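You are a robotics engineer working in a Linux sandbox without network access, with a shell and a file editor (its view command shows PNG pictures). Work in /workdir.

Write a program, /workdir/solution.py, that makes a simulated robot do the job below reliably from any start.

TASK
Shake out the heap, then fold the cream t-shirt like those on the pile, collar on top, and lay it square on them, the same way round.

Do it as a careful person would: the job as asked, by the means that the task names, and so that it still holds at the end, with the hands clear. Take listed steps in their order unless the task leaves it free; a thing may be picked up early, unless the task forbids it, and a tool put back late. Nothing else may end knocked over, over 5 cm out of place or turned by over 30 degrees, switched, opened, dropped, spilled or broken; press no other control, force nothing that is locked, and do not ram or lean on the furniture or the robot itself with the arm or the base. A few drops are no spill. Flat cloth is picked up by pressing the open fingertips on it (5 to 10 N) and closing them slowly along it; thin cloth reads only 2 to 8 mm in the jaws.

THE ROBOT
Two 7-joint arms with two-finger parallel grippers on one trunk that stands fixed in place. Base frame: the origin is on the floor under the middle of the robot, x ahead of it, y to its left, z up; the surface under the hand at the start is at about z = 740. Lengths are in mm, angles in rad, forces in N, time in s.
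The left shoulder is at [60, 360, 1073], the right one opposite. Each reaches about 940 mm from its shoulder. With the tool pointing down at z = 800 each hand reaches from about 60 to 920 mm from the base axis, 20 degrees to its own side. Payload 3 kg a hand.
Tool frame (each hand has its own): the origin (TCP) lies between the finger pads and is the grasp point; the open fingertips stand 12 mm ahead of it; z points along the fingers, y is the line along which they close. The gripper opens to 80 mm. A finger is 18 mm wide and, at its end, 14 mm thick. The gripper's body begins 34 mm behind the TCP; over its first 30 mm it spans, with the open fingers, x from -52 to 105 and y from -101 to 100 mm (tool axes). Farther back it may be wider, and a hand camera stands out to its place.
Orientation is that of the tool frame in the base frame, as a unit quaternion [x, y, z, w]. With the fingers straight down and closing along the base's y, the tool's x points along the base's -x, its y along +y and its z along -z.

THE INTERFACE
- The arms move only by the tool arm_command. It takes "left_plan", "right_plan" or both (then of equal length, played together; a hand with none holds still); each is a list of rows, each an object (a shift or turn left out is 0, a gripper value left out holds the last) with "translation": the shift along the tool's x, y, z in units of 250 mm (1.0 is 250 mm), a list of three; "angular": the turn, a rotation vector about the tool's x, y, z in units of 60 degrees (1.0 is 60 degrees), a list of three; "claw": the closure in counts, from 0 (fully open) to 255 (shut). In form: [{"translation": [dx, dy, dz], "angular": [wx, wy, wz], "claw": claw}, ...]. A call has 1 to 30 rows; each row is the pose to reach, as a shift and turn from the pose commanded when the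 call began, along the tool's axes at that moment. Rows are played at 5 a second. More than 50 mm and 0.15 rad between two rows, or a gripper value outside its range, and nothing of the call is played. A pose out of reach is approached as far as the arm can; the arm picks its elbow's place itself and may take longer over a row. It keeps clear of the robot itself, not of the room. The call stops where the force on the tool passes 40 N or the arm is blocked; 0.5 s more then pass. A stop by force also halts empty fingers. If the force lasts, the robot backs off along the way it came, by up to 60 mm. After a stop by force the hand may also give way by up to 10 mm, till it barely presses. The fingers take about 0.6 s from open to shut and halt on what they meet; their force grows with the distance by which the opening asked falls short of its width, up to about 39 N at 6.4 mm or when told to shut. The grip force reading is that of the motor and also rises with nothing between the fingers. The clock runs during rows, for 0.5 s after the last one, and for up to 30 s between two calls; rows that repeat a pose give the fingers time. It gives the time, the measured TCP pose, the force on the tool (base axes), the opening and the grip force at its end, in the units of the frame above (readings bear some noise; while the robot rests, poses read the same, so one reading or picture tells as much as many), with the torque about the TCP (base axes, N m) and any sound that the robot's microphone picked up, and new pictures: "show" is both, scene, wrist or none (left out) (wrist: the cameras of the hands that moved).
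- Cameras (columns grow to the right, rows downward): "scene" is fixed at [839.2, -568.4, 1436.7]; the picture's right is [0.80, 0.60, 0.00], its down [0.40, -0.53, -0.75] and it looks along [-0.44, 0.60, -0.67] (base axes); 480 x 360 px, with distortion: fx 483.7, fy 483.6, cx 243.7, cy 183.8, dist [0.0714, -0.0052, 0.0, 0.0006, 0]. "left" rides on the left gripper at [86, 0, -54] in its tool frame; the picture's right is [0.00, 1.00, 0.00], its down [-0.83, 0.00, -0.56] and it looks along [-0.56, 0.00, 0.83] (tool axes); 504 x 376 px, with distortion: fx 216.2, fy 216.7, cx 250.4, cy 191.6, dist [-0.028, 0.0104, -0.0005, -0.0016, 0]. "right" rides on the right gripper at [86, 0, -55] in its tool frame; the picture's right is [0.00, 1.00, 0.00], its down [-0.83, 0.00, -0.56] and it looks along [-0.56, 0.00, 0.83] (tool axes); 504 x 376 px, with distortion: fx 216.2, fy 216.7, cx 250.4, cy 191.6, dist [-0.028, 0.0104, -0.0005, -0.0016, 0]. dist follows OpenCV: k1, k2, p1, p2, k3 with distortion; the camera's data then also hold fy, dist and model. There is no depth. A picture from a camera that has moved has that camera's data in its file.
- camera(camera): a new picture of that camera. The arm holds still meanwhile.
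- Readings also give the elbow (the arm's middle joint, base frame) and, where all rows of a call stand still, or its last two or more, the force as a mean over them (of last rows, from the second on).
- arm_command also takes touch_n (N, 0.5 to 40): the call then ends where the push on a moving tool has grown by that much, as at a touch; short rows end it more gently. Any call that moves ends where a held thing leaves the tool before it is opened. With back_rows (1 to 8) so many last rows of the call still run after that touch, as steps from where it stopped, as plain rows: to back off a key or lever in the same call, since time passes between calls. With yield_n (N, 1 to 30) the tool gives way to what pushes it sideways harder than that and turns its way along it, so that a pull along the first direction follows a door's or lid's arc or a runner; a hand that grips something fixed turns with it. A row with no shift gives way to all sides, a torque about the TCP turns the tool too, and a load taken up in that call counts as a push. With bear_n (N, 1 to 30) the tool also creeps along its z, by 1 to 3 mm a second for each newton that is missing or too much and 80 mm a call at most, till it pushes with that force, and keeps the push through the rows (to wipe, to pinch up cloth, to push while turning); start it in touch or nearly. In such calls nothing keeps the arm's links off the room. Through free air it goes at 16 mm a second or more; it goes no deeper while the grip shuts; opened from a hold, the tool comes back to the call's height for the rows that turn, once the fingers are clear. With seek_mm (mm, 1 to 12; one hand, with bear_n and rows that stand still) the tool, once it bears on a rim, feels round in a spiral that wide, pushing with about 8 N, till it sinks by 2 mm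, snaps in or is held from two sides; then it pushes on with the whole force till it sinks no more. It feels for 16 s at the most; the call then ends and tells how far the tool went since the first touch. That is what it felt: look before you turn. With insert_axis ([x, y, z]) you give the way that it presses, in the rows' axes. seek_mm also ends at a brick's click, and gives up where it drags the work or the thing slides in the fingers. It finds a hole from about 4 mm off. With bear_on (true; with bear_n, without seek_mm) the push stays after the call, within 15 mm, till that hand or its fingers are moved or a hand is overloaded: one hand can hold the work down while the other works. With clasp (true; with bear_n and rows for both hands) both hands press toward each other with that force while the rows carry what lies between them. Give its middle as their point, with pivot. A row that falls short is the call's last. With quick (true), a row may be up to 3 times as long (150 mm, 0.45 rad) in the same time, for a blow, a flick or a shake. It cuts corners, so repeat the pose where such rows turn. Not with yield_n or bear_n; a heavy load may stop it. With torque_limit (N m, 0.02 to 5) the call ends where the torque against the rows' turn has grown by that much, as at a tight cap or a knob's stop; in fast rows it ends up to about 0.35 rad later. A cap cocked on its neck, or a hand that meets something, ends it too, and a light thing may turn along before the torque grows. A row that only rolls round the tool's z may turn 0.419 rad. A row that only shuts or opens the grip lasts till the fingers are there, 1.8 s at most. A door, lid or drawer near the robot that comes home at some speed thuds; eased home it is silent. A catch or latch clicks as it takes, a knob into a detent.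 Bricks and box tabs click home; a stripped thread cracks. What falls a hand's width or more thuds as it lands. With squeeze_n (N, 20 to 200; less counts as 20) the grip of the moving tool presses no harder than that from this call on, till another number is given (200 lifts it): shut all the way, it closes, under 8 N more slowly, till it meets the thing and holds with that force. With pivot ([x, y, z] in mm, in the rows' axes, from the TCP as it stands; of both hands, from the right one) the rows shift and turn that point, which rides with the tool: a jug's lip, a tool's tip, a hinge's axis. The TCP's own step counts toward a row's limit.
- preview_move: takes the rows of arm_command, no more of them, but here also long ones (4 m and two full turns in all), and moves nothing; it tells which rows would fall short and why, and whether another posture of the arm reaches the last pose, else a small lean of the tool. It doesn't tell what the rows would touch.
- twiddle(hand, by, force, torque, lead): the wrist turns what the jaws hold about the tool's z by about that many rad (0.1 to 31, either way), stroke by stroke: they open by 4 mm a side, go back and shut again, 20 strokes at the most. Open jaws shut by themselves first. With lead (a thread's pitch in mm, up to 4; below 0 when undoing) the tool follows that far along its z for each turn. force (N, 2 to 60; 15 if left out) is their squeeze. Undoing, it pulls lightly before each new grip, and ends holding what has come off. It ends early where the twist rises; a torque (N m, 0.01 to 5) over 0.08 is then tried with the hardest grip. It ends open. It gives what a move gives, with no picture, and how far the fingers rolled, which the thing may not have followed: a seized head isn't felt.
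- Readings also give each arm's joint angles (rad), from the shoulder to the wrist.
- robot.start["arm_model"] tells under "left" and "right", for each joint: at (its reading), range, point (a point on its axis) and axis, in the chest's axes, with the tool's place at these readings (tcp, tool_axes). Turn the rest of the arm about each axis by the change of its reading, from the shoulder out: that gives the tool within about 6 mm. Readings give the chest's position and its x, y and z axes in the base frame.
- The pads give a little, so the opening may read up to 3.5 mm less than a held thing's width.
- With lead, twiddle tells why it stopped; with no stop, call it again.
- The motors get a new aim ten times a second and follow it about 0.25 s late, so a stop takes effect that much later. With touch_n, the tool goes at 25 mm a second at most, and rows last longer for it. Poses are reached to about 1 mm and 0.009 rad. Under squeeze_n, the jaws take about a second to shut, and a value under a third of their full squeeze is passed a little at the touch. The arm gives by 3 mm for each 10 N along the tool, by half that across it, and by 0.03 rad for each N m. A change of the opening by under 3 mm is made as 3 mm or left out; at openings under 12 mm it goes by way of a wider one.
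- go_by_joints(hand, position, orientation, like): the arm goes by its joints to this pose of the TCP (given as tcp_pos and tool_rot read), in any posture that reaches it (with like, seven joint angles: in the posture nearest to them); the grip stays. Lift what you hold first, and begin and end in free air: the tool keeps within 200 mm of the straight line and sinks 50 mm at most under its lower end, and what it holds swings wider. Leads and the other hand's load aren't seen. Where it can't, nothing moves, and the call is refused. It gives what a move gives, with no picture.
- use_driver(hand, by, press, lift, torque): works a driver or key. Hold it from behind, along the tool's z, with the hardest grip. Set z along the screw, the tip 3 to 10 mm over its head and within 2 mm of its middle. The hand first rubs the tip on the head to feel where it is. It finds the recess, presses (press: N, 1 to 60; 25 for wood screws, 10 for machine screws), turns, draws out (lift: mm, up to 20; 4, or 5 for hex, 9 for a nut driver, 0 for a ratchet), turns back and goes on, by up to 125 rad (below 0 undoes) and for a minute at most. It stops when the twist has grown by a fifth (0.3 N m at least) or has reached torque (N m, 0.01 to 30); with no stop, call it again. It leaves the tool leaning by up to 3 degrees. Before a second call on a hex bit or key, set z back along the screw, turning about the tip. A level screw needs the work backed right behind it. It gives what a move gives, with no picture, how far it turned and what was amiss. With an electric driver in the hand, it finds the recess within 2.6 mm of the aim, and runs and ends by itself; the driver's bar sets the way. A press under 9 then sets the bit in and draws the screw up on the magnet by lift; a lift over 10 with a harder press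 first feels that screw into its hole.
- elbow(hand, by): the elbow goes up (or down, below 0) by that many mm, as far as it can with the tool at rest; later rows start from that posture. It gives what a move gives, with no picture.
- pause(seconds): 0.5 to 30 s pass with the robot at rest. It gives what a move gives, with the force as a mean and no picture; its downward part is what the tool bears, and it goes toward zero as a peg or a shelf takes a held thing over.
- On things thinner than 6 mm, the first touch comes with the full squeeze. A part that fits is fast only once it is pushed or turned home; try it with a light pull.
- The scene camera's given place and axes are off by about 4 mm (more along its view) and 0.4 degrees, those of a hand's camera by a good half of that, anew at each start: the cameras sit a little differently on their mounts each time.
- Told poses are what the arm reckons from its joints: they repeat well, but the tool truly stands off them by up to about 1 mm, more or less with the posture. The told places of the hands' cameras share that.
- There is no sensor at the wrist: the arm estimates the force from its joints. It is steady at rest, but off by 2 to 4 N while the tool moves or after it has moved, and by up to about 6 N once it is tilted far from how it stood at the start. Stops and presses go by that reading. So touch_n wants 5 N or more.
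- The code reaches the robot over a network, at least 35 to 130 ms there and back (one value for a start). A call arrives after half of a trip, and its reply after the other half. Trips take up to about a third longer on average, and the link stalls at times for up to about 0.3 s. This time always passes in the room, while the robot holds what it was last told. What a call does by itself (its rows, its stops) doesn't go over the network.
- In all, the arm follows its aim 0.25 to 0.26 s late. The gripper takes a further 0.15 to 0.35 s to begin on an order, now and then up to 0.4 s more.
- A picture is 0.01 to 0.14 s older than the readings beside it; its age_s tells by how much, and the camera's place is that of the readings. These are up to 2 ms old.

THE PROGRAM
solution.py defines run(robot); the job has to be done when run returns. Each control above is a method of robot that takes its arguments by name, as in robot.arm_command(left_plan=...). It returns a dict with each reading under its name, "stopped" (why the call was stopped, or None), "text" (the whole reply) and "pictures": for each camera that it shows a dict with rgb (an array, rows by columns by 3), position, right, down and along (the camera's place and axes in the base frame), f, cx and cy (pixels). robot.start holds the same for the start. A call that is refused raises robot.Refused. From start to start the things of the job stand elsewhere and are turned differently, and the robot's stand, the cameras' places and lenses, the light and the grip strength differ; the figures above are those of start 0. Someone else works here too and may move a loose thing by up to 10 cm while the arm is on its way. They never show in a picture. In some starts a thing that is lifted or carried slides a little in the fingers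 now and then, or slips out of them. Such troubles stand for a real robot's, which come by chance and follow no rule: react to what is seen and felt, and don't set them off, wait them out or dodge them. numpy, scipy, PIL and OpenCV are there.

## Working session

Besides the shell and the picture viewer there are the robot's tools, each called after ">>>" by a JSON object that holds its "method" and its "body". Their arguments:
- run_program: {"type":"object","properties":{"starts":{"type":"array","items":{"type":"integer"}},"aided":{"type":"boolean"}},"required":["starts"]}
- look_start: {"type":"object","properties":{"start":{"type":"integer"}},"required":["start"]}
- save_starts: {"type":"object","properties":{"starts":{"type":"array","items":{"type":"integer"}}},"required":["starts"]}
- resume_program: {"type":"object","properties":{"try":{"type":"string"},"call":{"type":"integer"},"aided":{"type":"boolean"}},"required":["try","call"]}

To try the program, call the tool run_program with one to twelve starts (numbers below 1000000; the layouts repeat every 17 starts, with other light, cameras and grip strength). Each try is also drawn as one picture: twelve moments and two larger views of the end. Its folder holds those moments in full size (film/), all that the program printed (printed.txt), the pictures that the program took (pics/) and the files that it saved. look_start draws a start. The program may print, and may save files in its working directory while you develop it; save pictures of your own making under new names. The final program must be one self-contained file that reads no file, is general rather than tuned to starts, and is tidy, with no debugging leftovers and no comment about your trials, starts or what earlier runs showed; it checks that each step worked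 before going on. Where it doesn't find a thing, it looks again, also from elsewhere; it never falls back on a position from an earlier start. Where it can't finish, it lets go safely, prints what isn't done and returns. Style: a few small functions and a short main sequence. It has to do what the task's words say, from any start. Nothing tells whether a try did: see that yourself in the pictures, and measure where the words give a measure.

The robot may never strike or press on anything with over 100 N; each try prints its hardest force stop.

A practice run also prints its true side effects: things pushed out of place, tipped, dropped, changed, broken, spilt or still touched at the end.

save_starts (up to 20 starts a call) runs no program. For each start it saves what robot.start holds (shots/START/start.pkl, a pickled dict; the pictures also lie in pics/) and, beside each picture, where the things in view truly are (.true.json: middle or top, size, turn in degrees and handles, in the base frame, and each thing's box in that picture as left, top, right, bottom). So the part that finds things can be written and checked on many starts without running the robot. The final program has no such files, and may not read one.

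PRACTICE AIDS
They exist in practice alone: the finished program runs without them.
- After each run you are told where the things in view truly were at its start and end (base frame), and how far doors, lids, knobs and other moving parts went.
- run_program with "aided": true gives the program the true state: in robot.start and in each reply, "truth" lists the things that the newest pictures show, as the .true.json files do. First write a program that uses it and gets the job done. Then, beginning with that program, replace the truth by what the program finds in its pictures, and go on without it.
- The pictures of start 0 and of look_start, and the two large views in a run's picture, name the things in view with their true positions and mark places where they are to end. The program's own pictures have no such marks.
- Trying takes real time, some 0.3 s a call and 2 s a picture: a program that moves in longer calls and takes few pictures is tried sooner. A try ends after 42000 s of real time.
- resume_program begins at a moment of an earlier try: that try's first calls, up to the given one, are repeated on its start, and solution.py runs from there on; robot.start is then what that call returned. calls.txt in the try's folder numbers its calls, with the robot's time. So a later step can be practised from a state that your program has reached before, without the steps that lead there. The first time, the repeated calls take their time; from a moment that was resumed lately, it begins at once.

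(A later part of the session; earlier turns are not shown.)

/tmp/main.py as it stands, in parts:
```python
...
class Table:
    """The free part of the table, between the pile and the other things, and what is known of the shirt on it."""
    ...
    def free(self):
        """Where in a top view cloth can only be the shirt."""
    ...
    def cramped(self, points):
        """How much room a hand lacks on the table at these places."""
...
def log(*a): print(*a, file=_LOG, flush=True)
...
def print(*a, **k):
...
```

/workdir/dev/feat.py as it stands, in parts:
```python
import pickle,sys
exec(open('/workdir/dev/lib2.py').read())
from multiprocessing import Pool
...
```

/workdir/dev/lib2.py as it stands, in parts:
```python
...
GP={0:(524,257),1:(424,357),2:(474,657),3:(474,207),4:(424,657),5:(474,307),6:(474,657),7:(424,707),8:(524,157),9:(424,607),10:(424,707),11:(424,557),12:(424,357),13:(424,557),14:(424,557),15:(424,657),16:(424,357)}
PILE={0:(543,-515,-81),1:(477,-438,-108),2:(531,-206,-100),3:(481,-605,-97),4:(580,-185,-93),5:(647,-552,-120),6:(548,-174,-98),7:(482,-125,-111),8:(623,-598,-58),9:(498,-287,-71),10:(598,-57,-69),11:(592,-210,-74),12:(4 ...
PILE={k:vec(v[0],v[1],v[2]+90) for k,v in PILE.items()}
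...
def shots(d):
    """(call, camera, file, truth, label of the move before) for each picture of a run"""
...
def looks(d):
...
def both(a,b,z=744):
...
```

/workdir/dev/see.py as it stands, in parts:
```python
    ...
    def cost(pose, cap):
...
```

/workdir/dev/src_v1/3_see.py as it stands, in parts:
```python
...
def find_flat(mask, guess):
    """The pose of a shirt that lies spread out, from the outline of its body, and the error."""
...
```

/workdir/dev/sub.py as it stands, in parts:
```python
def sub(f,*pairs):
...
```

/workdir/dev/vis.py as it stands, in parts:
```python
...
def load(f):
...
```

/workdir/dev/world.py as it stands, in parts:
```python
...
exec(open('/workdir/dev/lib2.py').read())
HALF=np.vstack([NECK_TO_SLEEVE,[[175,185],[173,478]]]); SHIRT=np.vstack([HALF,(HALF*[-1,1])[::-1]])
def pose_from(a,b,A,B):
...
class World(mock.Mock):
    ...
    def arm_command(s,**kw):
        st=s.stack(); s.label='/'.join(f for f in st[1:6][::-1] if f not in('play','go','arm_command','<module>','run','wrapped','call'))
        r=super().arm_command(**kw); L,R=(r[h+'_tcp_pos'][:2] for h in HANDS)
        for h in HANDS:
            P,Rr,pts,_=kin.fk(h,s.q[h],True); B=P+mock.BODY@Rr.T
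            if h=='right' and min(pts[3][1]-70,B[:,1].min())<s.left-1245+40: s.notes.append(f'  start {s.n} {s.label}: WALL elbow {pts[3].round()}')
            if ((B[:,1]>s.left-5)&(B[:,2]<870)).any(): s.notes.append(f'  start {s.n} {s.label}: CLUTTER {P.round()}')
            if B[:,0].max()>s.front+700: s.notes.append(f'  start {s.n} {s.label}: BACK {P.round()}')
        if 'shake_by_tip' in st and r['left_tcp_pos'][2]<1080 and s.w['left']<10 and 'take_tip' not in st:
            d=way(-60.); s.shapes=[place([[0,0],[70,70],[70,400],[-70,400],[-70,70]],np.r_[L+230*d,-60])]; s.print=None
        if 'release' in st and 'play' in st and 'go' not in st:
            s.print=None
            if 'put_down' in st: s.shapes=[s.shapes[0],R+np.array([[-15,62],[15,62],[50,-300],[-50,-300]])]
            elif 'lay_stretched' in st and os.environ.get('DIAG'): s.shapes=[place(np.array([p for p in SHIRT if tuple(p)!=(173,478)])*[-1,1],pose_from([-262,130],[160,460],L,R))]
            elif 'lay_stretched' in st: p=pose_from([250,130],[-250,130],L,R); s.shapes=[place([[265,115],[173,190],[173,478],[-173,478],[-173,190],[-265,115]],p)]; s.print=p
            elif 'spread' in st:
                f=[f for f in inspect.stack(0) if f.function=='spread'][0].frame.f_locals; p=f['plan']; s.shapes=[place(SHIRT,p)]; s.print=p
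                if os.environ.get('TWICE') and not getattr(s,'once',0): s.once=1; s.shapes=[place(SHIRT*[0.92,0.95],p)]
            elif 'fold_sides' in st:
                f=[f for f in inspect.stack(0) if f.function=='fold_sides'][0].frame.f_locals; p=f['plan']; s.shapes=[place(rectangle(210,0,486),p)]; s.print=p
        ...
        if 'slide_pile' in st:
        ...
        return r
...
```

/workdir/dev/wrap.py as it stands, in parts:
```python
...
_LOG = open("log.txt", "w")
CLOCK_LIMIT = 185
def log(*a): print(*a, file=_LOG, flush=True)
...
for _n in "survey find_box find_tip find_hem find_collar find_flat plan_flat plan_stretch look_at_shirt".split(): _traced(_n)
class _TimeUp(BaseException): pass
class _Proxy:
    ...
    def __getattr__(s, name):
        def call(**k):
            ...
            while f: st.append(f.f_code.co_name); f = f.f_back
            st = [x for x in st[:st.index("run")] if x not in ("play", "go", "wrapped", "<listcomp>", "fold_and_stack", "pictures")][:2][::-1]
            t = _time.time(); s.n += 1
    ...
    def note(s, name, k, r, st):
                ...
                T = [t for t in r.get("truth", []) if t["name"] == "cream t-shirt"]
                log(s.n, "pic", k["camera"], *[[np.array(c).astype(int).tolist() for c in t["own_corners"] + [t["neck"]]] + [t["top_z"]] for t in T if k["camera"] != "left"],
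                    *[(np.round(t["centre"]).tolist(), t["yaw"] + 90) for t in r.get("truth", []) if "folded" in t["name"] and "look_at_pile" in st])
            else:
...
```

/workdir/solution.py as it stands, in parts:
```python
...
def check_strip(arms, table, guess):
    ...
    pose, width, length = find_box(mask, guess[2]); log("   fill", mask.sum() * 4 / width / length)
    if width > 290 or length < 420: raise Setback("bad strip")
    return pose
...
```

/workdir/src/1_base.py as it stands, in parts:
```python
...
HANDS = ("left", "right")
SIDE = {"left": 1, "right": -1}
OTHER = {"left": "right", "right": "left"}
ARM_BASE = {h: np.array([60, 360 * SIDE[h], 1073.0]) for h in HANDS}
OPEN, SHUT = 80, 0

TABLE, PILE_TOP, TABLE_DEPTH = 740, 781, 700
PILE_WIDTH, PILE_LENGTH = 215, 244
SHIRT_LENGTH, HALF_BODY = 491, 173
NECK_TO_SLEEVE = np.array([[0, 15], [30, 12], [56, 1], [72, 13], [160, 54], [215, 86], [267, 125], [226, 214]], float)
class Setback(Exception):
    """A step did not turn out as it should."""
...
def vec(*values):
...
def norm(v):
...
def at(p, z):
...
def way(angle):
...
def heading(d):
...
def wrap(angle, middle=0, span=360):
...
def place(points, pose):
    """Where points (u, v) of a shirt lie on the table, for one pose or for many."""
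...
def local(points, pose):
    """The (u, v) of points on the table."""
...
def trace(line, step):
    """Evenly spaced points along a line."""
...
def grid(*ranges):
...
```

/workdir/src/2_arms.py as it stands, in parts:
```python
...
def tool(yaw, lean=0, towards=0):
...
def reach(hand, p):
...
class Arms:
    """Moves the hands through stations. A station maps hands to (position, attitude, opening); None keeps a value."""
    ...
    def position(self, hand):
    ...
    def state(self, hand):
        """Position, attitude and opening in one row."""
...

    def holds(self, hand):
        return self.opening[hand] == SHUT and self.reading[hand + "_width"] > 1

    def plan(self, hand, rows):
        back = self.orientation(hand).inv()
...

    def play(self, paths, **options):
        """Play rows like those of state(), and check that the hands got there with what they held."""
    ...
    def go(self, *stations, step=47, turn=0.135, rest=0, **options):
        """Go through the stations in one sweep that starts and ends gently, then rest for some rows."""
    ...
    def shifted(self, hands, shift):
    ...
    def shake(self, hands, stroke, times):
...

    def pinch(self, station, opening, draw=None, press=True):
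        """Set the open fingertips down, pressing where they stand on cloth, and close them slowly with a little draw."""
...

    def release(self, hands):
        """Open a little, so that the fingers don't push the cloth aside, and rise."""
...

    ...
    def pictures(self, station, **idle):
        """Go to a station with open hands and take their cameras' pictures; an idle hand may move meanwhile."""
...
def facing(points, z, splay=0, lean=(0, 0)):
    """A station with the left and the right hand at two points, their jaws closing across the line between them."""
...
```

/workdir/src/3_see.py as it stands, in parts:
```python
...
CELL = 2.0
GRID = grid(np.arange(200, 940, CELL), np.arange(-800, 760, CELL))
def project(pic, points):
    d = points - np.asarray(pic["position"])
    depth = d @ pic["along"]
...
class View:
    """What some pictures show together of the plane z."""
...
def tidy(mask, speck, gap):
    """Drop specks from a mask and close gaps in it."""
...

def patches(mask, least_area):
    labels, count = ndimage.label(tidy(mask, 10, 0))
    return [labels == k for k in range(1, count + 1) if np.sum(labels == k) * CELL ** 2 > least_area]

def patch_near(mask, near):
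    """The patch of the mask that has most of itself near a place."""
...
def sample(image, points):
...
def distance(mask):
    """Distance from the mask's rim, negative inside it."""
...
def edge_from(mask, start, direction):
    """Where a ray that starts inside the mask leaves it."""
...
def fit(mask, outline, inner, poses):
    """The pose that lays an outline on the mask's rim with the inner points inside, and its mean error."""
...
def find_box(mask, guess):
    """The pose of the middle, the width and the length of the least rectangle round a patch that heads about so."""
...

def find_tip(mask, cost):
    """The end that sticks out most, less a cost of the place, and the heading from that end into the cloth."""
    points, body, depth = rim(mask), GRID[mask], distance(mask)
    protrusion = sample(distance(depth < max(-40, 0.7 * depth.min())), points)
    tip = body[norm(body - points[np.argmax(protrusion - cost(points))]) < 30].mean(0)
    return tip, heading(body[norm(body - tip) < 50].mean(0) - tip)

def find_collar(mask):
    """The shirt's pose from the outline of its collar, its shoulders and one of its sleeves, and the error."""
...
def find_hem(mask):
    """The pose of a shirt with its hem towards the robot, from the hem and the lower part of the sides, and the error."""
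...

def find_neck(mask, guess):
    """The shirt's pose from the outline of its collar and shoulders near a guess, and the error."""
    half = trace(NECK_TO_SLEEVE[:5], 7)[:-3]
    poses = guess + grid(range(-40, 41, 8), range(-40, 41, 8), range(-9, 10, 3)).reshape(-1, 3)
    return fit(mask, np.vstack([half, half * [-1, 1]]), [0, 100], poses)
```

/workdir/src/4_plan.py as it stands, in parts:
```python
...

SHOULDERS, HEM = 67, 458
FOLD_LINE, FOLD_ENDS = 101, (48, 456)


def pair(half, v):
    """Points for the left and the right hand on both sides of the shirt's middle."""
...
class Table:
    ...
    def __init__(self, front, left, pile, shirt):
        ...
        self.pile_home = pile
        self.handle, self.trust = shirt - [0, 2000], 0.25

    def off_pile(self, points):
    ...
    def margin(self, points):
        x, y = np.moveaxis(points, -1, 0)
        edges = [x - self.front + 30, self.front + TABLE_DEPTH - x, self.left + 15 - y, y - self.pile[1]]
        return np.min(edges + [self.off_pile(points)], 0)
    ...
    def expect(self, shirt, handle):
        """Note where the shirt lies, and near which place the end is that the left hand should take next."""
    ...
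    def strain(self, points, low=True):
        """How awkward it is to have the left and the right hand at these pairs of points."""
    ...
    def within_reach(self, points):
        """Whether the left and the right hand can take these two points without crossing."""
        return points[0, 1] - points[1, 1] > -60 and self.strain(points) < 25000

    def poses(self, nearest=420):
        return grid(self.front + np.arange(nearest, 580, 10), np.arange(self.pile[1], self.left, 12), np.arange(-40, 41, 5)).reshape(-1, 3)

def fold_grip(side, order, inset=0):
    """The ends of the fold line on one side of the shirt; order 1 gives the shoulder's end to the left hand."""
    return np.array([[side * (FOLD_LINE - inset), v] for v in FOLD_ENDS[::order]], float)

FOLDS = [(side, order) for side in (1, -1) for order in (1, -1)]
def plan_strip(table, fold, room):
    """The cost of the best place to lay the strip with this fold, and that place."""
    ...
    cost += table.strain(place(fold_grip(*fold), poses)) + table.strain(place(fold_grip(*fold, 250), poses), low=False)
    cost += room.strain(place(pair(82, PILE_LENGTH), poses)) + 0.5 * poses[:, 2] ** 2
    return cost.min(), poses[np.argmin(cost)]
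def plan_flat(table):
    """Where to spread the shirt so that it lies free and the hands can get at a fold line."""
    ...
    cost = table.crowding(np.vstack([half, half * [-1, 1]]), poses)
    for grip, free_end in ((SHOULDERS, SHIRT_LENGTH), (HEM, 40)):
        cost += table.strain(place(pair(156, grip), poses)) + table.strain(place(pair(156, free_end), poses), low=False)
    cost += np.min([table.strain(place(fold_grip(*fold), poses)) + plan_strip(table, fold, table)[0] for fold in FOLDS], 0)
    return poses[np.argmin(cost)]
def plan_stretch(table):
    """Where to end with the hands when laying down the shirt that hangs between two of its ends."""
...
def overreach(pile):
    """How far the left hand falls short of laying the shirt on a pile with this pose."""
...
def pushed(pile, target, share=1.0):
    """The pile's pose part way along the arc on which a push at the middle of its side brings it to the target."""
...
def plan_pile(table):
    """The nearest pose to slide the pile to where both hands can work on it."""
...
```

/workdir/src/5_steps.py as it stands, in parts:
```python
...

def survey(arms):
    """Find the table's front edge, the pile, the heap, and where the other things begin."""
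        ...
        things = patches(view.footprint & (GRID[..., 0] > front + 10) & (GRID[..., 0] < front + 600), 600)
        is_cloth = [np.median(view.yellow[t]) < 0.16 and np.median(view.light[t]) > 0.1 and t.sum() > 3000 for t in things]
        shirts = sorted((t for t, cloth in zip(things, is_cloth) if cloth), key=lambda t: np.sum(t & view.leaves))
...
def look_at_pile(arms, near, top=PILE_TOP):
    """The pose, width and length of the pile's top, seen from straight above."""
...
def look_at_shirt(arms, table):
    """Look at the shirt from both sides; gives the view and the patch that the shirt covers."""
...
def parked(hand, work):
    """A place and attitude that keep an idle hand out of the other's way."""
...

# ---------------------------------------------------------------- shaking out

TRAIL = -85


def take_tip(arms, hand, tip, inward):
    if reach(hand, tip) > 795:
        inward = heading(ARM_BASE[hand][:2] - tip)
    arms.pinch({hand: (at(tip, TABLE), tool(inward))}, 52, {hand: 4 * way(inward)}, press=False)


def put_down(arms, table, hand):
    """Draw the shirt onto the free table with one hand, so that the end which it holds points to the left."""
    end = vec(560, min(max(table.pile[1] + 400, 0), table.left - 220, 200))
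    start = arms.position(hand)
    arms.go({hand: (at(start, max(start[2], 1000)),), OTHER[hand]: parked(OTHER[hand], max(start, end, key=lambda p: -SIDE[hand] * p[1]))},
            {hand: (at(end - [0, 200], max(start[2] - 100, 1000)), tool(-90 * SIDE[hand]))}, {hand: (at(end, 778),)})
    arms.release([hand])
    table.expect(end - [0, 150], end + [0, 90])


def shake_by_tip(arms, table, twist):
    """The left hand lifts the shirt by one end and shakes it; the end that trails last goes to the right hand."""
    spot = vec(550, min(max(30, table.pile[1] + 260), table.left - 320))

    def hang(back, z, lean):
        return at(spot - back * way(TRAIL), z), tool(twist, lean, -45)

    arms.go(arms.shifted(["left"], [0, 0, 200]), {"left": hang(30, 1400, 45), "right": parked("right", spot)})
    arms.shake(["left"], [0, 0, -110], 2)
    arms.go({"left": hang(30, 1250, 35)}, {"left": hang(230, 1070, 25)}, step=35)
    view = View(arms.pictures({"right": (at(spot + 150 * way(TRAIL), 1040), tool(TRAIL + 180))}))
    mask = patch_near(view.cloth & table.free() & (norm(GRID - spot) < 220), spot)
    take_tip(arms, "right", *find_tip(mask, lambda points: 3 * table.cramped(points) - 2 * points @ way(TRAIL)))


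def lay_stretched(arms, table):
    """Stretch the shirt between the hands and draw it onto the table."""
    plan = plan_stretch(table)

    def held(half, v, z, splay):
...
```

```bash
cd /workdir; sed -n 66,74p runs/025_start216/calls.txt | cut -c1-400; grep -h -B1 "pinch" runs/025_start{216,206,218}/log.txt | grep pinch | cut -c1-130 | sed 's/shake_out.//'
```

```text
66 145.8 s arm_command
67 146.0 s camera
68 146.1 s camera
69 148.5 s arm_command
70 151.6 s arm_command
71 154.0 s arm_command
72 155.5 s arm_command
73 156.9 s arm_command
74 159.3 s arm_command
10 [17] take_tip/pinch l [624, -241, 757] w53.0 g0 f2 
11 [19] take_tip/pinch l [619, -238, 757] w3.9 g37 f4 
18 [36] take_tip/pinch r [560, 15, 755] w51.1 g0 f4 
19 [39] take_tip/pinch r [559, 18, 755] w4.5 g13 f4 
30 [60] spread/pinch l [371, 16, 769] w35.5 g0 f3 r [409, -277, 770] w35.6 g0 f2 
31 [62] spread/pinch l [387, 17, 756] w2.0 g14 f8 r [426, -274, 756] w0.0 g0 f2 
37 [71] spread/pinch l [385, 33, 772] w36.0 g0 f1 r [418, -271, 770] w35.9 g0 f2 
38 [73] spread/pinch l [401, 35, 755] w3.4 g14 f8 r [432, -271, 757] w1.7 g37 f7 
49 [99] spread/pinch l [644, 148, 770] w35.2 g0 f1 r [791, -120, 770] w35.8 g0 f1 
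50 [101] spread/pinch l [636, 136, 755] w2.5 g20 f7 r [778, -120, 755] w2.3 g24 f8 
60 [123] fold_sides/pinch l [665, 77, 770] w45.4 g0 f2 r [295, -104, 770] w43.0 g0 f1 
61 [131] fold_sides/pinch l [668, 78, 755] w4.2 g37 f8 r [296, -102, 755] w4.2 g14 f8 
70 [152] lay_single/pinch r [494, 15, 775] w49.1 g0 f2 
71 [154] lay_single/pinch r [494, 16, 761] w0.0 g28 f2 
10 [16] take_tip/pinch l [684, 137, 753] w51.0 g0 f1 
11 [19] take_tip/pinch l [684, 140, 756] w4.4 g26 f1 
18 [36] take_tip/pinch r [604, 97, 755] w51.0 g0 f2 
19 [39] take_tip/pinch r [601, 102, 755] w4.6 g10 f3 
30 [59] spread/pinch l [410, 284, 771] w35.9 g0 f1 r [398, -24, 770] w36.0 g0 f3 
31 [61] spread/pinch l [425, 282, 755] w2.6 g6 f9 r [416, -24, 755] w2.6 g12 f7 
43 [86] spread/pinch l [774, 302, 770] w35.4 g0 f2 r [803, -10, 771] w35.9 g0 f2 
44 [88] spread/pinch l [763, 294, 755] w2.4 g10 f7 r [793, -6, 758] w0.0 g20 f6 
50 [97] spread/pinch l [351, 257, 770] w35.5 g0 f2 r [376, -50, 770] w36.0 g0 f2 
51 [100] spread/pinch l [367, 260, 757] w2.7 g11 f4 r [393, -47, 755] w2.0 g9 f10 
61 [121] spread/pinch l [769, 301, 770] w35.7 g0 f2 r [806, 0, 771] w36.0 g0 f3 
62 [123] spread/pinch l [758, 293, 756] w2.6 g12 f6 r [793, 5, 758] w0.0 g3 f6 
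68 [132] spread/pinch l [349, 262, 770] w35.5 g0 f2 r [372, -48, 769] w36.0 g0 f3 
69 [134] spread/pinch l [363, 260, 755] w2.6 g17 f13 r [386, -45, 755] w2.0 g10 f14 
81 [161] spread/pinch l [762, 317, 769] w37.6 g0 f1 r [816, 15, 771] w35.0 g0 f2 
82 [163] spread/pinch l [752, 309, 755] w2.6 g10 f6 r [806, 20, 764] w0.0 g21 f0 
88 [172] spread/pinch l [345, 260, 769] w35.4 g0 f1 r [379, -47, 770] w35.9 g0 f0 
89 [174] spread/pinch l [360, 260, 755] w3.1 g10 f9 r [396, -45, 754] w2.0 g8 f9 
10 [15] take_tip/pinch l [615, 18, 755] w53.1 g0 f1 
11 [18] take_tip/pinch l [614, 21, 755] w3.9 g40 f1 
18 [35] take_tip/pinch r [590, 61, 755] w51.0 g0 f2 
19 [38] take_tip/pinch r [587, 64, 755] w5.7 g9 f5 
30 [57] spread/pinch l [368, 166, 771] w36.6 g0 f1 r [386, -143, 770] w36.0 g0 f4 
31 [59] spread/pinch l [383, 166, 754] w1.8 g24 f7 r [402, -141, 755] w3.0 g12 f12 
41 [82] fold_sides/pinch l [309, 105, 769] w42.9 g0 f1 r [688, -81, 770] w42.9 g0 f2 
42 [90] fold_sides/pinch l [310, 103, 755] w4.2 g9 f8 r [689, -79, 755] w3.3 g38 f7 
53 [115] lay_on_pile/pinch l [527, 71, 775] w48.9 g0 f2 r [478, -84, 776] w49.2 g0 f2 
54 [123] lay_on_pile/pinch l [527, 71, 757] w7.2 g20 f8 r [480, -85, 756] w4.5 g39 f8 
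```

```bash
cd /workdir; cp -r src dev/src_v2; python3 - <<'E'
exec(open('dev/sub.py').read())
A='src/2_arms.py' if 'def pinch' in open('src/2_arms.py').read() else 'src/1_base.py'
s=open(A).read(); i=s.index('    def pinch'); j=s.index('    def release')
s=s[:i]+'''    def pinch(self, station, opening, draw=None, press=7.5):
        """Set the open fingertips down, press with some newtons where they stand on cloth, and close them slowly."""
        self.go(*({h: (p + [0, 0, up], attitude, opening) for h, (p, attitude) in station.items()} for up in (95, 28)))
        down = {h: np.r_[p, self.state(h)[3:6], opening] for h, (p, _) in station.items()}
        self.play({h: row + np.outer([21, 17, 0], np.eye(7)[2]) for h, row in down.items()})
        closed = vec(0, 0, 0, 0.25, 0.5, 0.75, 1)
        self.play({h: row + np.outer(closed, np.r_[draw[h] if draw else (0, 0), 0, 0, 0, 0, -opening]) for h, row in down.items()},
                  **({"bear_n": press} if press else {}))

'''+s[j:]
open(A,'w').write(s)
sub('src/3_see.py',('''    protrusion = sample(distance(depth < max(-40, 0.7 * depth.min())), points)
    tip = body[norm(body - points[np.argmax(protrusion - cost(points))]) < 30].mean(0)
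''','''    core = max(-40, 0.7 * depth.min())
    protrusion = sample(distance(depth < core), points) + core
    tip = body[norm(body - points[np.argmax(protrusion + 12 * np.minimum(protrusion, 11) - cost(points))]) < 30].mean(0)
'''),('''def find_neck(mask, guess):
    """The shirt's pose from the outline of its collar and shoulders near a guess, and the error."""
    half = trace(NECK_TO_SLEEVE[:5], 7)[:-3]
    poses = guess + grid(range(-40, 41, 8), range(-40, 41, 8), range(-9, 10, 3)).reshape(-1, 3)
    return fit(mask, np.vstack([half, half * [-1, 1]]), [0, 100], poses)''','''def find_flat(mask, hem):
    """The pose of a spread shirt, through its collar and the middle of its hem, and the error at the shoulders."""
    half = trace(NECK_TO_SLEEVE[:5], 7)[:-3]
    poses = hem + grid(range(-40, 41, 8), range(-40, 41, 8), range(-9, 10, 3)).reshape(-1, 3)
    neck, error = fit(mask, np.vstack([half, half * [-1, 1]]), [0, 100], poses)
    return np.r_[neck[:2], heading(neck[:2] - place([0, SHIRT_LENGTH], hem)[0])], error'''),
('''def patches(mask, least_area):
    labels, count = ndimage.label(tidy(mask, 10, 0))
    return [labels == k for k in range(1, count + 1) if np.sum(labels == k) * CELL ** 2 > least_area]''','''def area(mask):
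    return mask.sum() * CELL ** 2


def patches(mask, least_area):
    labels, count = ndimage.label(tidy(mask, 10, 0))
    return [labels == k for k in range(1, count + 1) if area(labels == k) > least_area]'''))
E
python3 - <<'E'
# does the corner preference change the tips that worked?
import re,ast
exec(open('/workdir/dev/lib2.py').read())
for d in sorted(glob.glob('runs/025_start*')):
    k=int(d.split('start')[1])%17; t=Table(GP[k][0]-189,GP[k][1]-35,PILE[k],vec(0,0)); lines=open(d+'/log.txt').read().split('\n')
    for s in shots(d):
        if s['cam']=='right' and s['hist'] and 'shake_by_tip' in s['hist'][-1]+s['hist'][-2]:
            P=load(s['file']); spot=vec(550,min(max(30,t.pile[1]+260),t.left-320)); V=View([P])
            m=patch_near(V.cloth&t.free()&(norm(GRID-spot)<220),spot)
            tip,a=find_tip(m,lambda p:3*t.cramped(p)-2*p@way(-85.))
            i=[n for n,l in enumerate(lines) if l.startswith(f"{s['call']} pic")][0]
            print(d[-3:],s['call'],tip.round(),round(a),[l for l in lines[i:i+4] if 'find_tip' in l])
    a,b=looks(d)[1]; V=View([load(a['file']),load(b['file'])]); c=vec(560,(load(a['file'])['position'][1]+load(b['file'])['position'][1])/2)
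    m=patch_near(V.cloth&t.free(),c); t.handle=c-[0,2000]; tip,a=find_tip(patch_near(m&V.footprint,c),t.tip_cost); print('   heap',tip.round(),round(a),[l for l in lines if 'find_tip' in l][0])
E
```

```text
Traceback (most recent call last):
  File "<stdin>", line 7, in <module>
IndexError: list index out of range
```

```bash
cd /workdir; python3 - <<'E'
import re,ast
exec(open('/workdir/dev/lib2.py').read())
for d in sorted(glob.glob('runs/025_start*')):
    k=int(d.split('start')[1])%17; t=Table(GP[k][0]-189,GP[k][1]-35,PILE[k],vec(0,0)); lines=open(d+'/log.txt').read().split('\n')
    for s in shots(d):
        if s['cam']=='right' and s['hist'] and 'shake_by_tip' in s['hist'][-1]:
            P=load(s['file']); spot=vec(550,min(max(30,t.pile[1]+260),t.left-320)); V=View([P])
            m=patch_near(V.cloth&t.free()&(norm(GRID-spot)<220),spot)
            tip,a=find_tip(m,lambda p:3*t.cramped(p)-2*p@way(-85.))
            i=[n for n,l in enumerate(lines) if l.startswith(f"{s['call']} pic")][0]
            print(d[-3:],s['call'],tip.round(),round(a),[l for l in lines[i:i+4] if 'find_tip' in l])
    a,b=looks(d)[1]; V=View([load(a['file']),load(b['file'])]); c=vec(560,(load(a['file'])['position'][1]+load(b['file'])['position'][1])/2)
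    m=patch_near(V.cloth&t.free(),c); t.handle=c-[0,2000]; tip,a=find_tip(patch_near(m&V.footprint,c),t.tip_cost); print('   heap',tip.round(),round(a),[l for l in lines if 'find_tip' in l][0])
E
```

```text
204 17 [577. -98.] 130 ['   * find_tip ([576.6, -97.6], 130.1)']
   heap [ 635. -268.] 104    * find_tip ([634.9, -267.5], 104.4)
205 17 [590. -19.] 121 ['   * find_tip ([589.9, -18.8], 121.0)']
   heap [ 661. -153.] 122    * find_tip ([661.1, -153.1], 122.4)
206 17 [603.  98.] 132 ['   * find_tip ([603.3, 98.2], 131.9)']
   heap [686. 137.] 130    * find_tip ([685.5, 136.8], 129.7)
207 26 [ 458. -118.] 76 ['   * find_tip ([458.3, -118.4], 76.1)']
207 77 [ 541. -137.] 107 ['   * find_tip ([541.3, -136.8], 107.5)']
   heap [ 611. -393.] 101    * find_tip ([611.1, -393.0], 100.7)
209 17 [567. -74.] 117 ['   * find_tip ([567.5, -73.8], 117.0)']
209 38 [550. -38.] 96 ['   * find_tip ([549.5, -37.9], 96.2)']
209 59 [586.   0.] 102 ['   * find_tip ([586.3, 0.3], 102.0)']
209 82 [538.  90.] 65 ['   * find_tip ([550.5, 88.6], 88.3)']
   heap [ 663. -255.] 120    * find_tip ([663.1, -255.4], 119.9)
211 17 [644. 123.] 97 ['   * find_tip ([643.6, 123.4], 96.5)']
   heap [588. 169.] 87    * find_tip ([588.2, 169.2], 87.3)
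212 26 [ 486. -226.] 85 ['   * find_tip ([485.8, -226.0], 84.5)']
212 72 [ 554. -241.] 108 ['   * find_tip ([554.3, -240.9], 108.4)']
   heap [ 645. -390.] 106    * find_tip ([647.4, -391.0], 108.5)
214 17 [603. 191.] 91 ['   * find_tip ([602.8, 190.5], 90.7)']
214 67 [476. 228.] 73 ['   * find_tip ([475.8, 227.7], 72.7)']
214 88 [515. 173.] 79 ['   * find_tip ([515.5, 173.2], 78.8)']
   heap [598. 231.] 112    * find_tip ([598.4, 231.1], 112.0)
216 17 [563.  17.] 127 ['   * find_tip ([560.4, 15.5], 124.0)']
   heap [ 622. -241.] 104    * find_tip ([622.1, -241.4], 104.5)
217 17 [585. 100.] 125 ['   * find_tip ([585.1, 99.6], 125.0)']
   heap [602.  39.] 110    * find_tip ([602.0, 39.1], 110.1)
218 17 [592.  62.] 132 ['   * find_tip ([589.8, 61.0], 128.3)']
   heap [616.  18.] 122    * find_tip ([616.1, 17.6], 121.8)
220 17 [576.  16.] 125 ['   * find_tip ([576.3, 16.0], 124.9)']
   heap [ 550. -170.] 103    * find_tip ([549.9, -169.6], 103.5)
```

```bash
cd /workdir; python3 - <<'E'
exec(open('dev/sub.py').read())
sub('src/4_plan.py',
('''SHOULDERS, HEM = 67, 458
FOLD_LINE, FOLD_ENDS = 101, (48, 456)
''','''HEM_GRIP = 468
FOLD_LINE = np.array([[103, 48], [92, 470]], float)
'''),
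('''        self.handle, self.trust = shirt - [0, 2000], 0.25
''','''        self.handle, self.trust, self.openings = shirt - [0, 2000], 0.25, 0
'''),
("x - self.front + 30,","x - self.front + 18,"),
('''        return points[0, 1] - points[1, 1] > -60 and self.strain(points) < 25000''',
 '''        return points[0, 1] - points[1, 1] > -60 and self.strain(points) < 25000 and self.cramped(points).max() < 12'''),
('''    return np.array([[side * (FOLD_LINE - inset), v] for v in FOLD_ENDS[::order]], float)''',
 '''    return (FOLD_LINE[::order] - [inset, 0]) * [side, 1]'''),
('''    for grip, free_end in ((SHOULDERS, SHIRT_LENGTH), (HEM, 40)):
        cost += table.strain(place(pair(156, grip), poses)) + table.strain(place(pair(156, free_end), poses), low=False)
''','''    cost += table.strain(place(pair(156, HEM_GRIP), poses)) + table.strain(place(pair(156, 20), poses), low=False)
'''),
("np.arange(nearest, 580, 10)","np.arange(nearest, 590, 10)"),
("place(pair(82, PILE_LENGTH), poses)","place(pair(84, SHIRT_LENGTH / 2), poses)"))
sub('src/2_arms.py' if 'def holds' in open('src/2_arms.py').read() else 'src/1_base.py',
('''    def plan(self, hand, rows):''','''    def has_time(self):
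        return self.reading["clock"] < TIME_LIMIT

    def plan(self, hand, rows):'''))
sub('src/1_base.py',("OPEN, SHUT = 80, 0\n","OPEN, SHUT = 80, 0\nTIME_LIMIT = 800\n"))
s=open('src/5_steps.py').read(); head=s[:s.index('# ---------------------------------------------------------------- shaking out')]
head=head.replace("t.sum() > 3000","area(t) > 12000")
open('src/5_steps.py','w').write(head+'''# ---------------------------------------------------------------- shaking out

TRAIL = -85


def take_tips(arms, **tips):
    """Close the fingers round ends of the shirt, each given as its place and the heading into the cloth."""
    yaws = {h: inward if reach(h, tip) < 795 else heading(ARM_BASE[h][:2] - tip) for h, (tip, inward) in tips.items()}
    arms.pinch({h: (at(tips[h][0], TABLE), tool(yaws[h])) for h in tips}, 52, {h: 4 * way(yaws[h]) for h in tips}, press=None)


def put_down(arms, table, hand):
    """Draw the shirt onto the free table with one hand, so that the end which it holds points to the left."""
    end = vec(560, min(max(table.pile[1] + 400, 0), table.left - 220, 200))
    start = arms.position(hand)
    arms.go({hand: (at(start, max(start[2], 1000)),), OTHER[hand]: parked(OTHER[hand], max(start, end, key=lambda p: -SIDE[hand] * p[1]))},
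            {hand: (at(end - [0, 200], max(start[2] - 100, 1000)), tool(-90 * SIDE[hand]))}, {hand: (at(end, 778),)})
    arms.release([hand])
    table.expect(end - [0, 150], end + [0, 90])


def shake_by_tip(arms, table, twist):
    """The left hand lifts the shirt by one end and shakes it; the end that trails last goes to the right hand."""
    spot = vec(550, min(max(30, table.pile[1] + 260), table.left - 320))

    def hang(back, z, lean):
        return at(spot - back * way(TRAIL), z), tool(twist, lean, -45)

    arms.go(arms.shifted(["left"], [0, 0, 200]), {"left": hang(30, 1400, 45), "right": parked("right", spot)})
    arms.shake(["left"], [0, 0, -110], 2)
    arms.go({"left": hang(30, 1250, 35)}, {"left": hang(230, 1070, 25)}, step=35)
    view = View(arms.pictures({"right": (at(spot + 150 * way(TRAIL), 1040), tool(TRAIL + 180))}))
    mask = patch_near(view.cloth & table.free() & (norm(GRID - spot) < 220), spot)
    take_tips(arms, right=find_tip(mask, lambda points: 3 * table.cramped(points) - 2 * points @ way(TRAIL)))


def lay_stretched(arms, table):
    """Stretch the shirt between the hands, shake it and draw it onto the table."""
    plan = plan_stretch(table)

    def held(half, v, z, splay):
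        return facing(place(pair(half, v), plan), z, splay)

    arms.go(arms.shifted([h for h in HANDS if arms.position(h)[2] < 900], [0, 0, 150]), held(205, 280, 1170, 20))
    arms.go(held(260, 280, 1170, 20), touch_n=8)
    half = norm(arms.position("left") - arms.position("right")) / 2
    arms.shake(HANDS, at(70 * way(plan[2]), 0), 1)
    end = held(half - 20, 0, 775, 10)
    if table.off_pile(end["right"][0][:2]) < 40:
        end["right"][0][2] = PILE_TOP + 22
    arms.go(held(half, 340, 1080, 15), held(half - 5, 80, 820, 12), end)
    arms.release(HANDS)
    table.expect(*place([[0, 150], [-300, 0] if table.openings % 3 == 2 else [60, 400]], plan))


def open_up(arms, table, footprint):
    """Take the shirt by an end, shake it and lay it down stretched between two ends."""
    tip = find_tip(footprint, table.tip_cost)
    hand = "left" if reach("left", tip[0]) < 868 else "right"
    arms.go({OTHER[hand]: parked(OTHER[hand], tip[0])})
    take_tips(arms, **{hand: tip})
    if hand == "right":
        put_down(arms, table, hand)
    else:
        table.openings += 1
        shake_by_tip(arms, table, (-10, -86, -170)[table.openings % 3])
        lay_stretched(arms, table)


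def open_by_sleeves(arms, table, footprint, cuffs):
    """Stretch the shirt between its sleeves, or take it by one of them where the hands can't get at both."""
    tips = [find_tip(footprint, lambda points: norm(points - cuff)) for cuff in cuffs]
    places = np.array([tip for tip, _ in tips])
    if norm(places - cuffs).max() < 90 and table.within_reach(places):
        take_tips(arms, **dict(zip(HANDS, tips)))
        lay_stretched(arms, table)
    else:
        table.expect(table.shirt, cuffs[0])
        open_up(arms, table, footprint)


def hem_edge(mask, pose, side):
    """A point on the hem's edge, a finger's width from its corner."""
    out = way(pose[2] + 180)
    for u in range(160, 100, -5):
        aim = place([u * side, SHIRT_LENGTH], pose)[0]
        edge = edge_from(mask, aim - 55 * out, out)
        if norm(edge - aim) < 32 and sample(distance(mask), edge[None] - 31 * out)[0] < -17:
            return edge
    raise Setback("a corner of the hem is not where it should be")


def spread(arms, table, mask, pose):
    """Take the shirt by its hem, shake it and lay it out with the collar away from the robot."""
    ahead = way(pose[2])
    arms.pinch({h: (at(hem_edge(mask, pose, SIDE[h]) + 8 * ahead, TABLE), tool(pose[2] - 90 * SIDE[h])) for h in HANDS},
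               40, dict.fromkeys(HANDS, 17 * ahead))
    half = norm(arms.position("left") - arms.position("right")) / 2 + 2
    plan = plan_flat(table)

    def held(v, height, splay=20, lean=0):
        return facing(place(pair(half, v), plan), TABLE + height, splay, lean * way(plan[2]))

    arms.go(arms.shifted(HANDS, [0, 0, 120]), held(300, 525), held(160, 550))
    arms.shake(HANDS, at(-70 * way(plan[2]), 0), 2)
    arms.go(held(-4, 510), held(16, 460), held(HEM_GRIP - 40, 50, 10, 3), held(HEM_GRIP, 32, 6, 5), step=42)
    arms.release(HANDS)
    table.shirt = place([0, SHIRT_LENGTH / 2], plan)[0]


def shake_out(arms, table, afresh):
    """Shake, stretch and spread the shirt until it lies smooth, front up and collar away; gives its patch and pose."""
    spreads = 0
    while arms.has_time():
        view, mask = look_at_shirt(arms, table)
        footprint = patch_near(mask & view.footprint, table.shirt)
        face = 1 if np.sum(view.leaves & mask) > 8 else -1
        (hem, hem_error), (collar, collar_error) = find_hem(mask), find_collar(mask)
        flat, flat_error = find_flat(mask, hem)
        is_flat = area(mask) > 152000 and flat_error < 4.2
        if is_flat and face > 0 and hem_error < 3.7 + 0.7 * spreads and not afresh:
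            return mask, flat
        if hem_error < 6.4:
            if spreads < 2 and (face > 0 or not is_flat) and not afresh and table.within_reach(place(pair(156, HEM_GRIP), hem)):
                spread(arms, table, mask, hem)
                spreads += 1
                continue
            table.expect(table.shirt, place([HALF_BODY * face, SHIRT_LENGTH], hem)[0])
        if hem_error >= 6.4 and collar_error < 4.3 and area(mask) > 70000 and not afresh:
            open_by_sleeves(arms, table, footprint, place(pair(255 * face, 105), collar))
        else:
            open_up(arms, table, footprint)
        spreads, afresh = 0, False
    raise Setback("the shirt does not lie smooth")


# ---------------------------------------------------------------- folding

# The fold line's way: how far inward from its last place, its height, its skew and the hands' lean.
DRAPE = [(35, 415, 9, 0), (40, 380, 9, 0), (195, 220, 9, 0), (225, 200, 9, 0),
         (148, 180, 6, 15), (55, 85, 2, 15), (5, 38, 0, 15), (-3, 30, 0, 15)]


def fold_sides(arms, table, mask, pose, room):
    """Lift the shirt by one fold line and drape it to and fro, so that both sides end up under the middle."""
    fold = min(FOLDS, key=lambda f: table.strain(place(fold_grip(*f), pose)) + plan_strip(table, f, room)[0])
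    side, order = fold
    plan = plan_strip(table, fold, room)[1]
    shoulder, hem = place(FOLD_LINE * [side, 1] + [[0, 100], [0, -100]], pose)
    ahead = way(pose[2])
    ends = np.array([edge_from(mask, shoulder, ahead) - 22 * ahead, edge_from(mask, hem, -ahead) + 20 * ahead])[::order]
    arms.pinch(facing(ends, TABLE), 44)
    half = norm(ends[0] - ends[1]) / 2 + 3

    def held(base, inset, height, skew=0, lean=0):
        line = place(fold_grip(*fold, inset), base).mean(0) + np.outer([order, -order], half * way(base[2] - side * skew))
        return facing(line, TABLE + height, 0, lean * way(base[2] - 90 * side))

    arms.go(held(pose, 30, 120), held(pose, 60, 260), held(pose, 50, 415), held(plan, *DRAPE[0]), rest=2)
    arms.go(*(held(plan, *point) for point in DRAPE[1:]), step=35)
    arms.release(HANDS)
    table.shirt = place([0, SHIRT_LENGTH / 2], plan)[0]
    return plan


def check_strip(arms, table, guess):
    """The pose of the middle of the shirt with its sides folded under, and its edges there."""
    mask = look_at_shirt(arms, table)[1]
    pose, width, length = find_box(mask, guess[2])
    table.expect(table.shirt, place([100, 250], pose)[0])
    if abs(width - PILE_WIDTH) > 22 or abs(length - SHIRT_LENGTH) > 25 or area(mask) < 0.87 * width * length:
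        raise Setback("the sides are not folded under neatly")
    return pose, np.array([edge_from(mask, pose[:2], way(pose[2] + 90 * SIDE[h])) for h in HANDS])


def lay_on_pile(arms, table, strip, edges):
    """Lift the strip across its middle, which folds it in half, and draw it onto the pile."""
    grips = edges - np.outer([22, -22], way(strip[2] + 90))
    for opening in (50, 60, 70):
        arms.pinch(facing(grips, TABLE, 4), opening, press=opening / 7 + 0.5)
        if opening == 70 or all(arms.reading[h + "_width"] > 5.4 for h in HANDS):
            break
        arms.release(HANDS)
    half = norm(grips[0] - grips[1]) / 2 + 2

    def held(v, height, lean=0):
        return facing(place(pair(half, v), table.pile), PILE_TOP + height, 8, lean * way(table.pile[2]))

    arms.go(facing(grips, 860, 8), facing(grips, PILE_TOP + 285, 8), held(-135, 285), rest=2)
    table.shirt = table.pile[:2]
    arms.go(held(-135, 235), held(85, 52, 10), held(103, 36, 15), step=35)
    arms.release(HANDS)


def check_stack(arms, table):
    """Check that the folded shirt covers the pile squarely and the right way round."""
    pose, width, length = look_at_pile(arms, table.pile[:2], PILE_TOP + 10)
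    overhang = abs(np.array(local(pose[:2], table.pile))) + vec(width - PILE_WIDTH, length - PILE_LENGTH) / 2
    if overhang.max() > 22 or width > PILE_WIDTH + 25 or abs(wrap(pose[2] - table.pile[2])) > 8:
        raise Setback("the shirt does not lie square on the pile")


def take_off(arms, table):
    """Draw a shirt that lies badly on the pile back onto the table."""
    arms.go({"left": parked("left", table.pile)})
    arms.pinch({"right": (at(place([60, 80], table.pile)[0], PILE_TOP + 18), tool(table.pile[2] + 90))}, 60)
    put_down(arms, table, "right")


def slide_pile(arms, table, target, loaded=False):
    """Push the pile along the table with the backs of the open fingers; leaning keeps the hand off a shirt on top."""
    side, lean = 90 * np.sign(wrap(heading(target - table.pile[:2]) - table.pile[2])), 25 * loaded

    def pushing(share, gap, z):
        pose = pushed(table.pile, target, share)
        push = pose[2] + side
        p = pose[:2] - way(push) * (117 + lean / 7 + gap)
        return {"right": (at(p, z), tool(push + (180 if side < 0 else 0), lean, push), OPEN)}

    low = TABLE + 16.5
    try:
        arms.go({**pushing(0, 45, 930), "left": parked("left", pushing(0, 45, 0)["right"][0] + [0, 80, 0])}, pushing(0, 35, 800))
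        arms.go(pushing(0, 35, low), step=12)
        arms.go(*(pushing(share, 0, low) for share in np.linspace(0, 1, 7)), step=14, turn=0.06)
        arms.go(pushing(1, 35, low + 12), pushing(1, 60, 930))
    except Setback as setback:
        print("Setback:", setback)
        arms.go(arms.shifted(["right"], [0, 0, 150]))
    table.pile = look_at_pile(arms, target, PILE_TOP + 10 * loaded)[0]


def return_pile(arms, table, loaded):
    for _ in range(3):
        if norm(table.pile[:2] - table.pile_home[:2]) > 25:
            slide_pile(arms, table, table.pile_home[:2], loaded)
    if norm(table.pile[:2] - table.pile_home[:2]) > 40:
        raise Setback("the pile is not back in its place")


# ---------------------------------------------------------------- the job

def fold_and_stack(arms, table, afresh):
    if table.off_pile(table.shirt) < 0:
        take_off(arms, table)
    return_pile(arms, table, loaded=False)
    mask, pose = shake_out(arms, table, afresh)
    work = plan_pile(table) if overreach(table.pile) > 0 else table.pile
    plan = fold_sides(arms, table, mask, pose, Table(table.front, table.left, work, table.shirt))
    if work is table.pile:
        table.pile = look_at_pile(arms, work[:2])[0]
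    else:
        check_strip(arms, table, plan)
        slide_pile(arms, table, work[:2])
    lay_on_pile(arms, table, *check_strip(arms, table, plan))
    check_stack(arms, table)
    return True


def let_go(arms, table):
    """Open the hands and lift them clear; a shirt that hangs from them is first laid on the free table."""
    for hand in HANDS:
        if arms.holds(hand) and arms.position(hand)[2] > 850:
            arms.release([OTHER[hand]])
            put_down(arms, table, hand)
    arms.release(HANDS)


def attempt(step, arms, table, *details):
    """The result of a step, or None after a setback, with the hands emptied."""
    try:
        return step(arms, table, *details)
    except Setback as setback:
        print("Setback:", setback)
    for _ in range(2):
        try:
            return let_go(arms, table)
        except Setback as setback:
            print("Setback:", setback)


def run(robot):
    arms = Arms(robot)
    table = attempt(survey, arms, None) or attempt(survey, arms, None)
    if not table:
        return print("Not done: the heap and the pile were not found, so nothing was touched.")
    done = any(attempt(fold_and_stack, arms, table, tries % 3 == 2) for tries in range(15) if arms.has_time())
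    attempt(return_pile, arms, table, done or table.off_pile(table.shirt) < 0)
    print("The shirt lies folded on the pile." if done else "Not done: the shirt does not lie neatly folded on the pile.")
'''.replace("def survey(arms)","def survey(arms, _)"))
sub('src/5_steps.py',("def survey(arms):","def survey(arms, _):"))
E
cat > dev/x1.py <<'E'

_strip = check_strip
def check_strip(arms, table, guess):
    mask = look_at_shirt(arms, table)[1]
    pose, width, length = find_box(mask, guess[2])
    table.expect(table.shirt, place([100, 250], pose)[0])
    E = np.array([[edge_from(mask, place([0, v], pose)[0], way(pose[2] + 90 * SIDE[h])) for h in HANDS] for v in (0, -190, -100, 100, 220)])
    log("   fill", round(area(mask) / width / length, 2), "widths at 0,-190,-100,100,220", norm(E[:, 0] - E[:, 1]).round())
    if width > 270 or length < 440: raise Setback("bad strip")
    return pose, E[0]
_stack = check_stack
def check_stack(arms, table):
    try: _stack(arms, table)
    except Setback as e: log("   CHECK FAILED", e)
    if MOCK: return
    a = table.pile[2]
    for yaw, d in ((a + 90, 260), (a - 90, 230), (a, 200)):
        try: arms.pictures({"right": (at(table.pile[:2] - d * way(yaw), 900), tool(yaw + 180 if False else yaw, 0))})
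        except Setback as e: log("   side view", e)
_fas = fold_and_stack
def fold_and_stack(arms, table, afresh):
    global DRAPE, FOLD_LINE
    if min(norm(table.pile_home[:2] - np.array([(477,-438),(647,-552),(491,-555),(482,-125),(419,-190),(548,-174)]))) < 15:
        FOLD_LINE = np.array([[102, 48], [101, 470]], float)
        DRAPE = [(38, 415, 6, 0), (43, 380, 6, 0), (198, 220, 6, 0), (228, 200, 6, 0), (150, 180, 4, 15), (55, 85, 1, 15), (5, 38, 0, 15), (-3, 30, 0, 15)]
        log("VARIANT mild")
    return _fas(arms, table, afresh)
MOCK = "kin" in _sys.modules
E
python3 - <<'E'
exec(open('/workdir/dev/sub.py').read())
sub('/workdir/dev/wrap.py',('''[t["neck"]]] + [t["top_z"]] for t in T if k["camera"] != "left"],''','''[t["neck"]]] + [t["top_z"]] for t in T if k["camera"] != "left"],
                    *[("outline", np.array(t["corners"]).astype(int).tolist()) for t in T if "check_stack" in _stackf()],'''),
("class _TimeUp","def _stackf():\n    f, st = _sys._getframe(1), []\n    while f: st.append(f.f_code.co_name); f = f.f_back\n    return st\nclass _TimeUp"),
('"fold_and_stack", "pictures")','"fold_and_stack", "pictures", "attempt", "<genexpr>", "shake_out")'),("CLOCK_LIMIT = 185","CLOCK_LIMIT = 215"))
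sub('/workdir/dev/world.py',("[173,478]","[173,491]"),("(173,478)","(173,491)"),("[-173,478]","[-173,491]"),("'take_tip' not in st","'take_tips' not in st"),
("elif 'lay_stretched' in st and os.environ.get('DIAG'):","elif 'lay_stretched' in st and os.environ.get('DIAG') and 'open_by_sleeves' not in st:"),
("s.shapes=[place(SHIRT*[0.92,0.95],p)]","s.shapes=[place(SHIRT*[0.94,0.93]+[0,30],p)]"))
E
bash dev/all.sh dev/x1.py | grep -v "The shirt lies"
```

```text
start 0: 168s 86 calls
start 1: 162s 85 calls
  start 1 call 38 t=75 pictures: left joint1 margin 0.00 at [324.  81. 874.] q=[ 2.86  0.21 -1.91  2.83  0.5   0.31 -0.77]
start 2: 136s 73 calls
start 3: 183s 96 calls
start 4: 138s 73 calls
start 5: 173s 86 calls
start 6: 140s 74 calls
start 7: 136s 71 calls
  start 7 call 45 t=93 fold_sides: left joint4 margin 0.06 at [311. 262. 928.] q=[ 0.38 -0.54  0.08  2.98 -0.14  0.88  0.28]
start 8: 190s 100 calls
  start 8 spread: CLUTTER [383.   7. 772.]
  start 8 spread/release: CLUTTER [383.   7. 773.]
  start 8 release: CLUTTER [383.   7. 843.]
  start 8 fold_sides: CLUTTER [485.  26. 770.]
  start 8 fold_sides/release: CLUTTER [485.  26. 771.]
  start 8 release: CLUTTER [485.  26. 841.]
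  start 8 call 73 t=136 pinch: arms gap -10 at L[ 678. -103.  768.] R[ 638. -174.  768.]
  start 8 call 74 t=137 lay_on_pile/pinch: arms gap -10 at L[ 678. -103.  761.] R[ 638. -174.  761.]
  start 8 call 75 t=139 lay_on_pile/pinch: arms gap -10 at L[ 678. -103.  755.] R[ 638. -174.  755.]
  start 8 call 76 t=140 lay_on_pile/release: arms gap -10 at L[ 678. -103.  756.] R[ 638. -174.  756.]
  start 8 call 77 t=142 release: arms gap -10 at L[ 678. -103.  826.] R[ 638. -174.  826.]
  start 8 call 78 t=143 pinch: arms gap -10 at L[ 678. -103.  830.] R[ 638. -174.  830.]
  start 8 call 79 t=144 lay_on_pile/pinch: arms gap -10 at L[ 678. -103.  761.] R[ 638. -174.  761.]
  start 8 call 80 t=146 lay_on_pile/pinch: arms gap -10 at L[ 678. -103.  755.] R[ 638. -174.  755.]
start 9: 137s 72 calls
start 10: 141s 71 calls
  start 10 call 35 t=78 spread: left body z 744 at [253. 333. 772.]
  start 10 call 36 t=79 spread/release: left body z 745 at [253. 333. 773.]
start 11: 138s 73 calls
start 12: 167s 85 calls
start 13: 136s 72 calls
start 14: 137s 72 calls
start 15: 138s 73 calls
start 16: 163s 85 calls
  start 16 call 38 t=76 pictures: left joint1 margin 0.03 at [334.  99. 874.] q=[ 2.83  0.23 -1.92  2.84  0.61  0.32 -0.98]
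```

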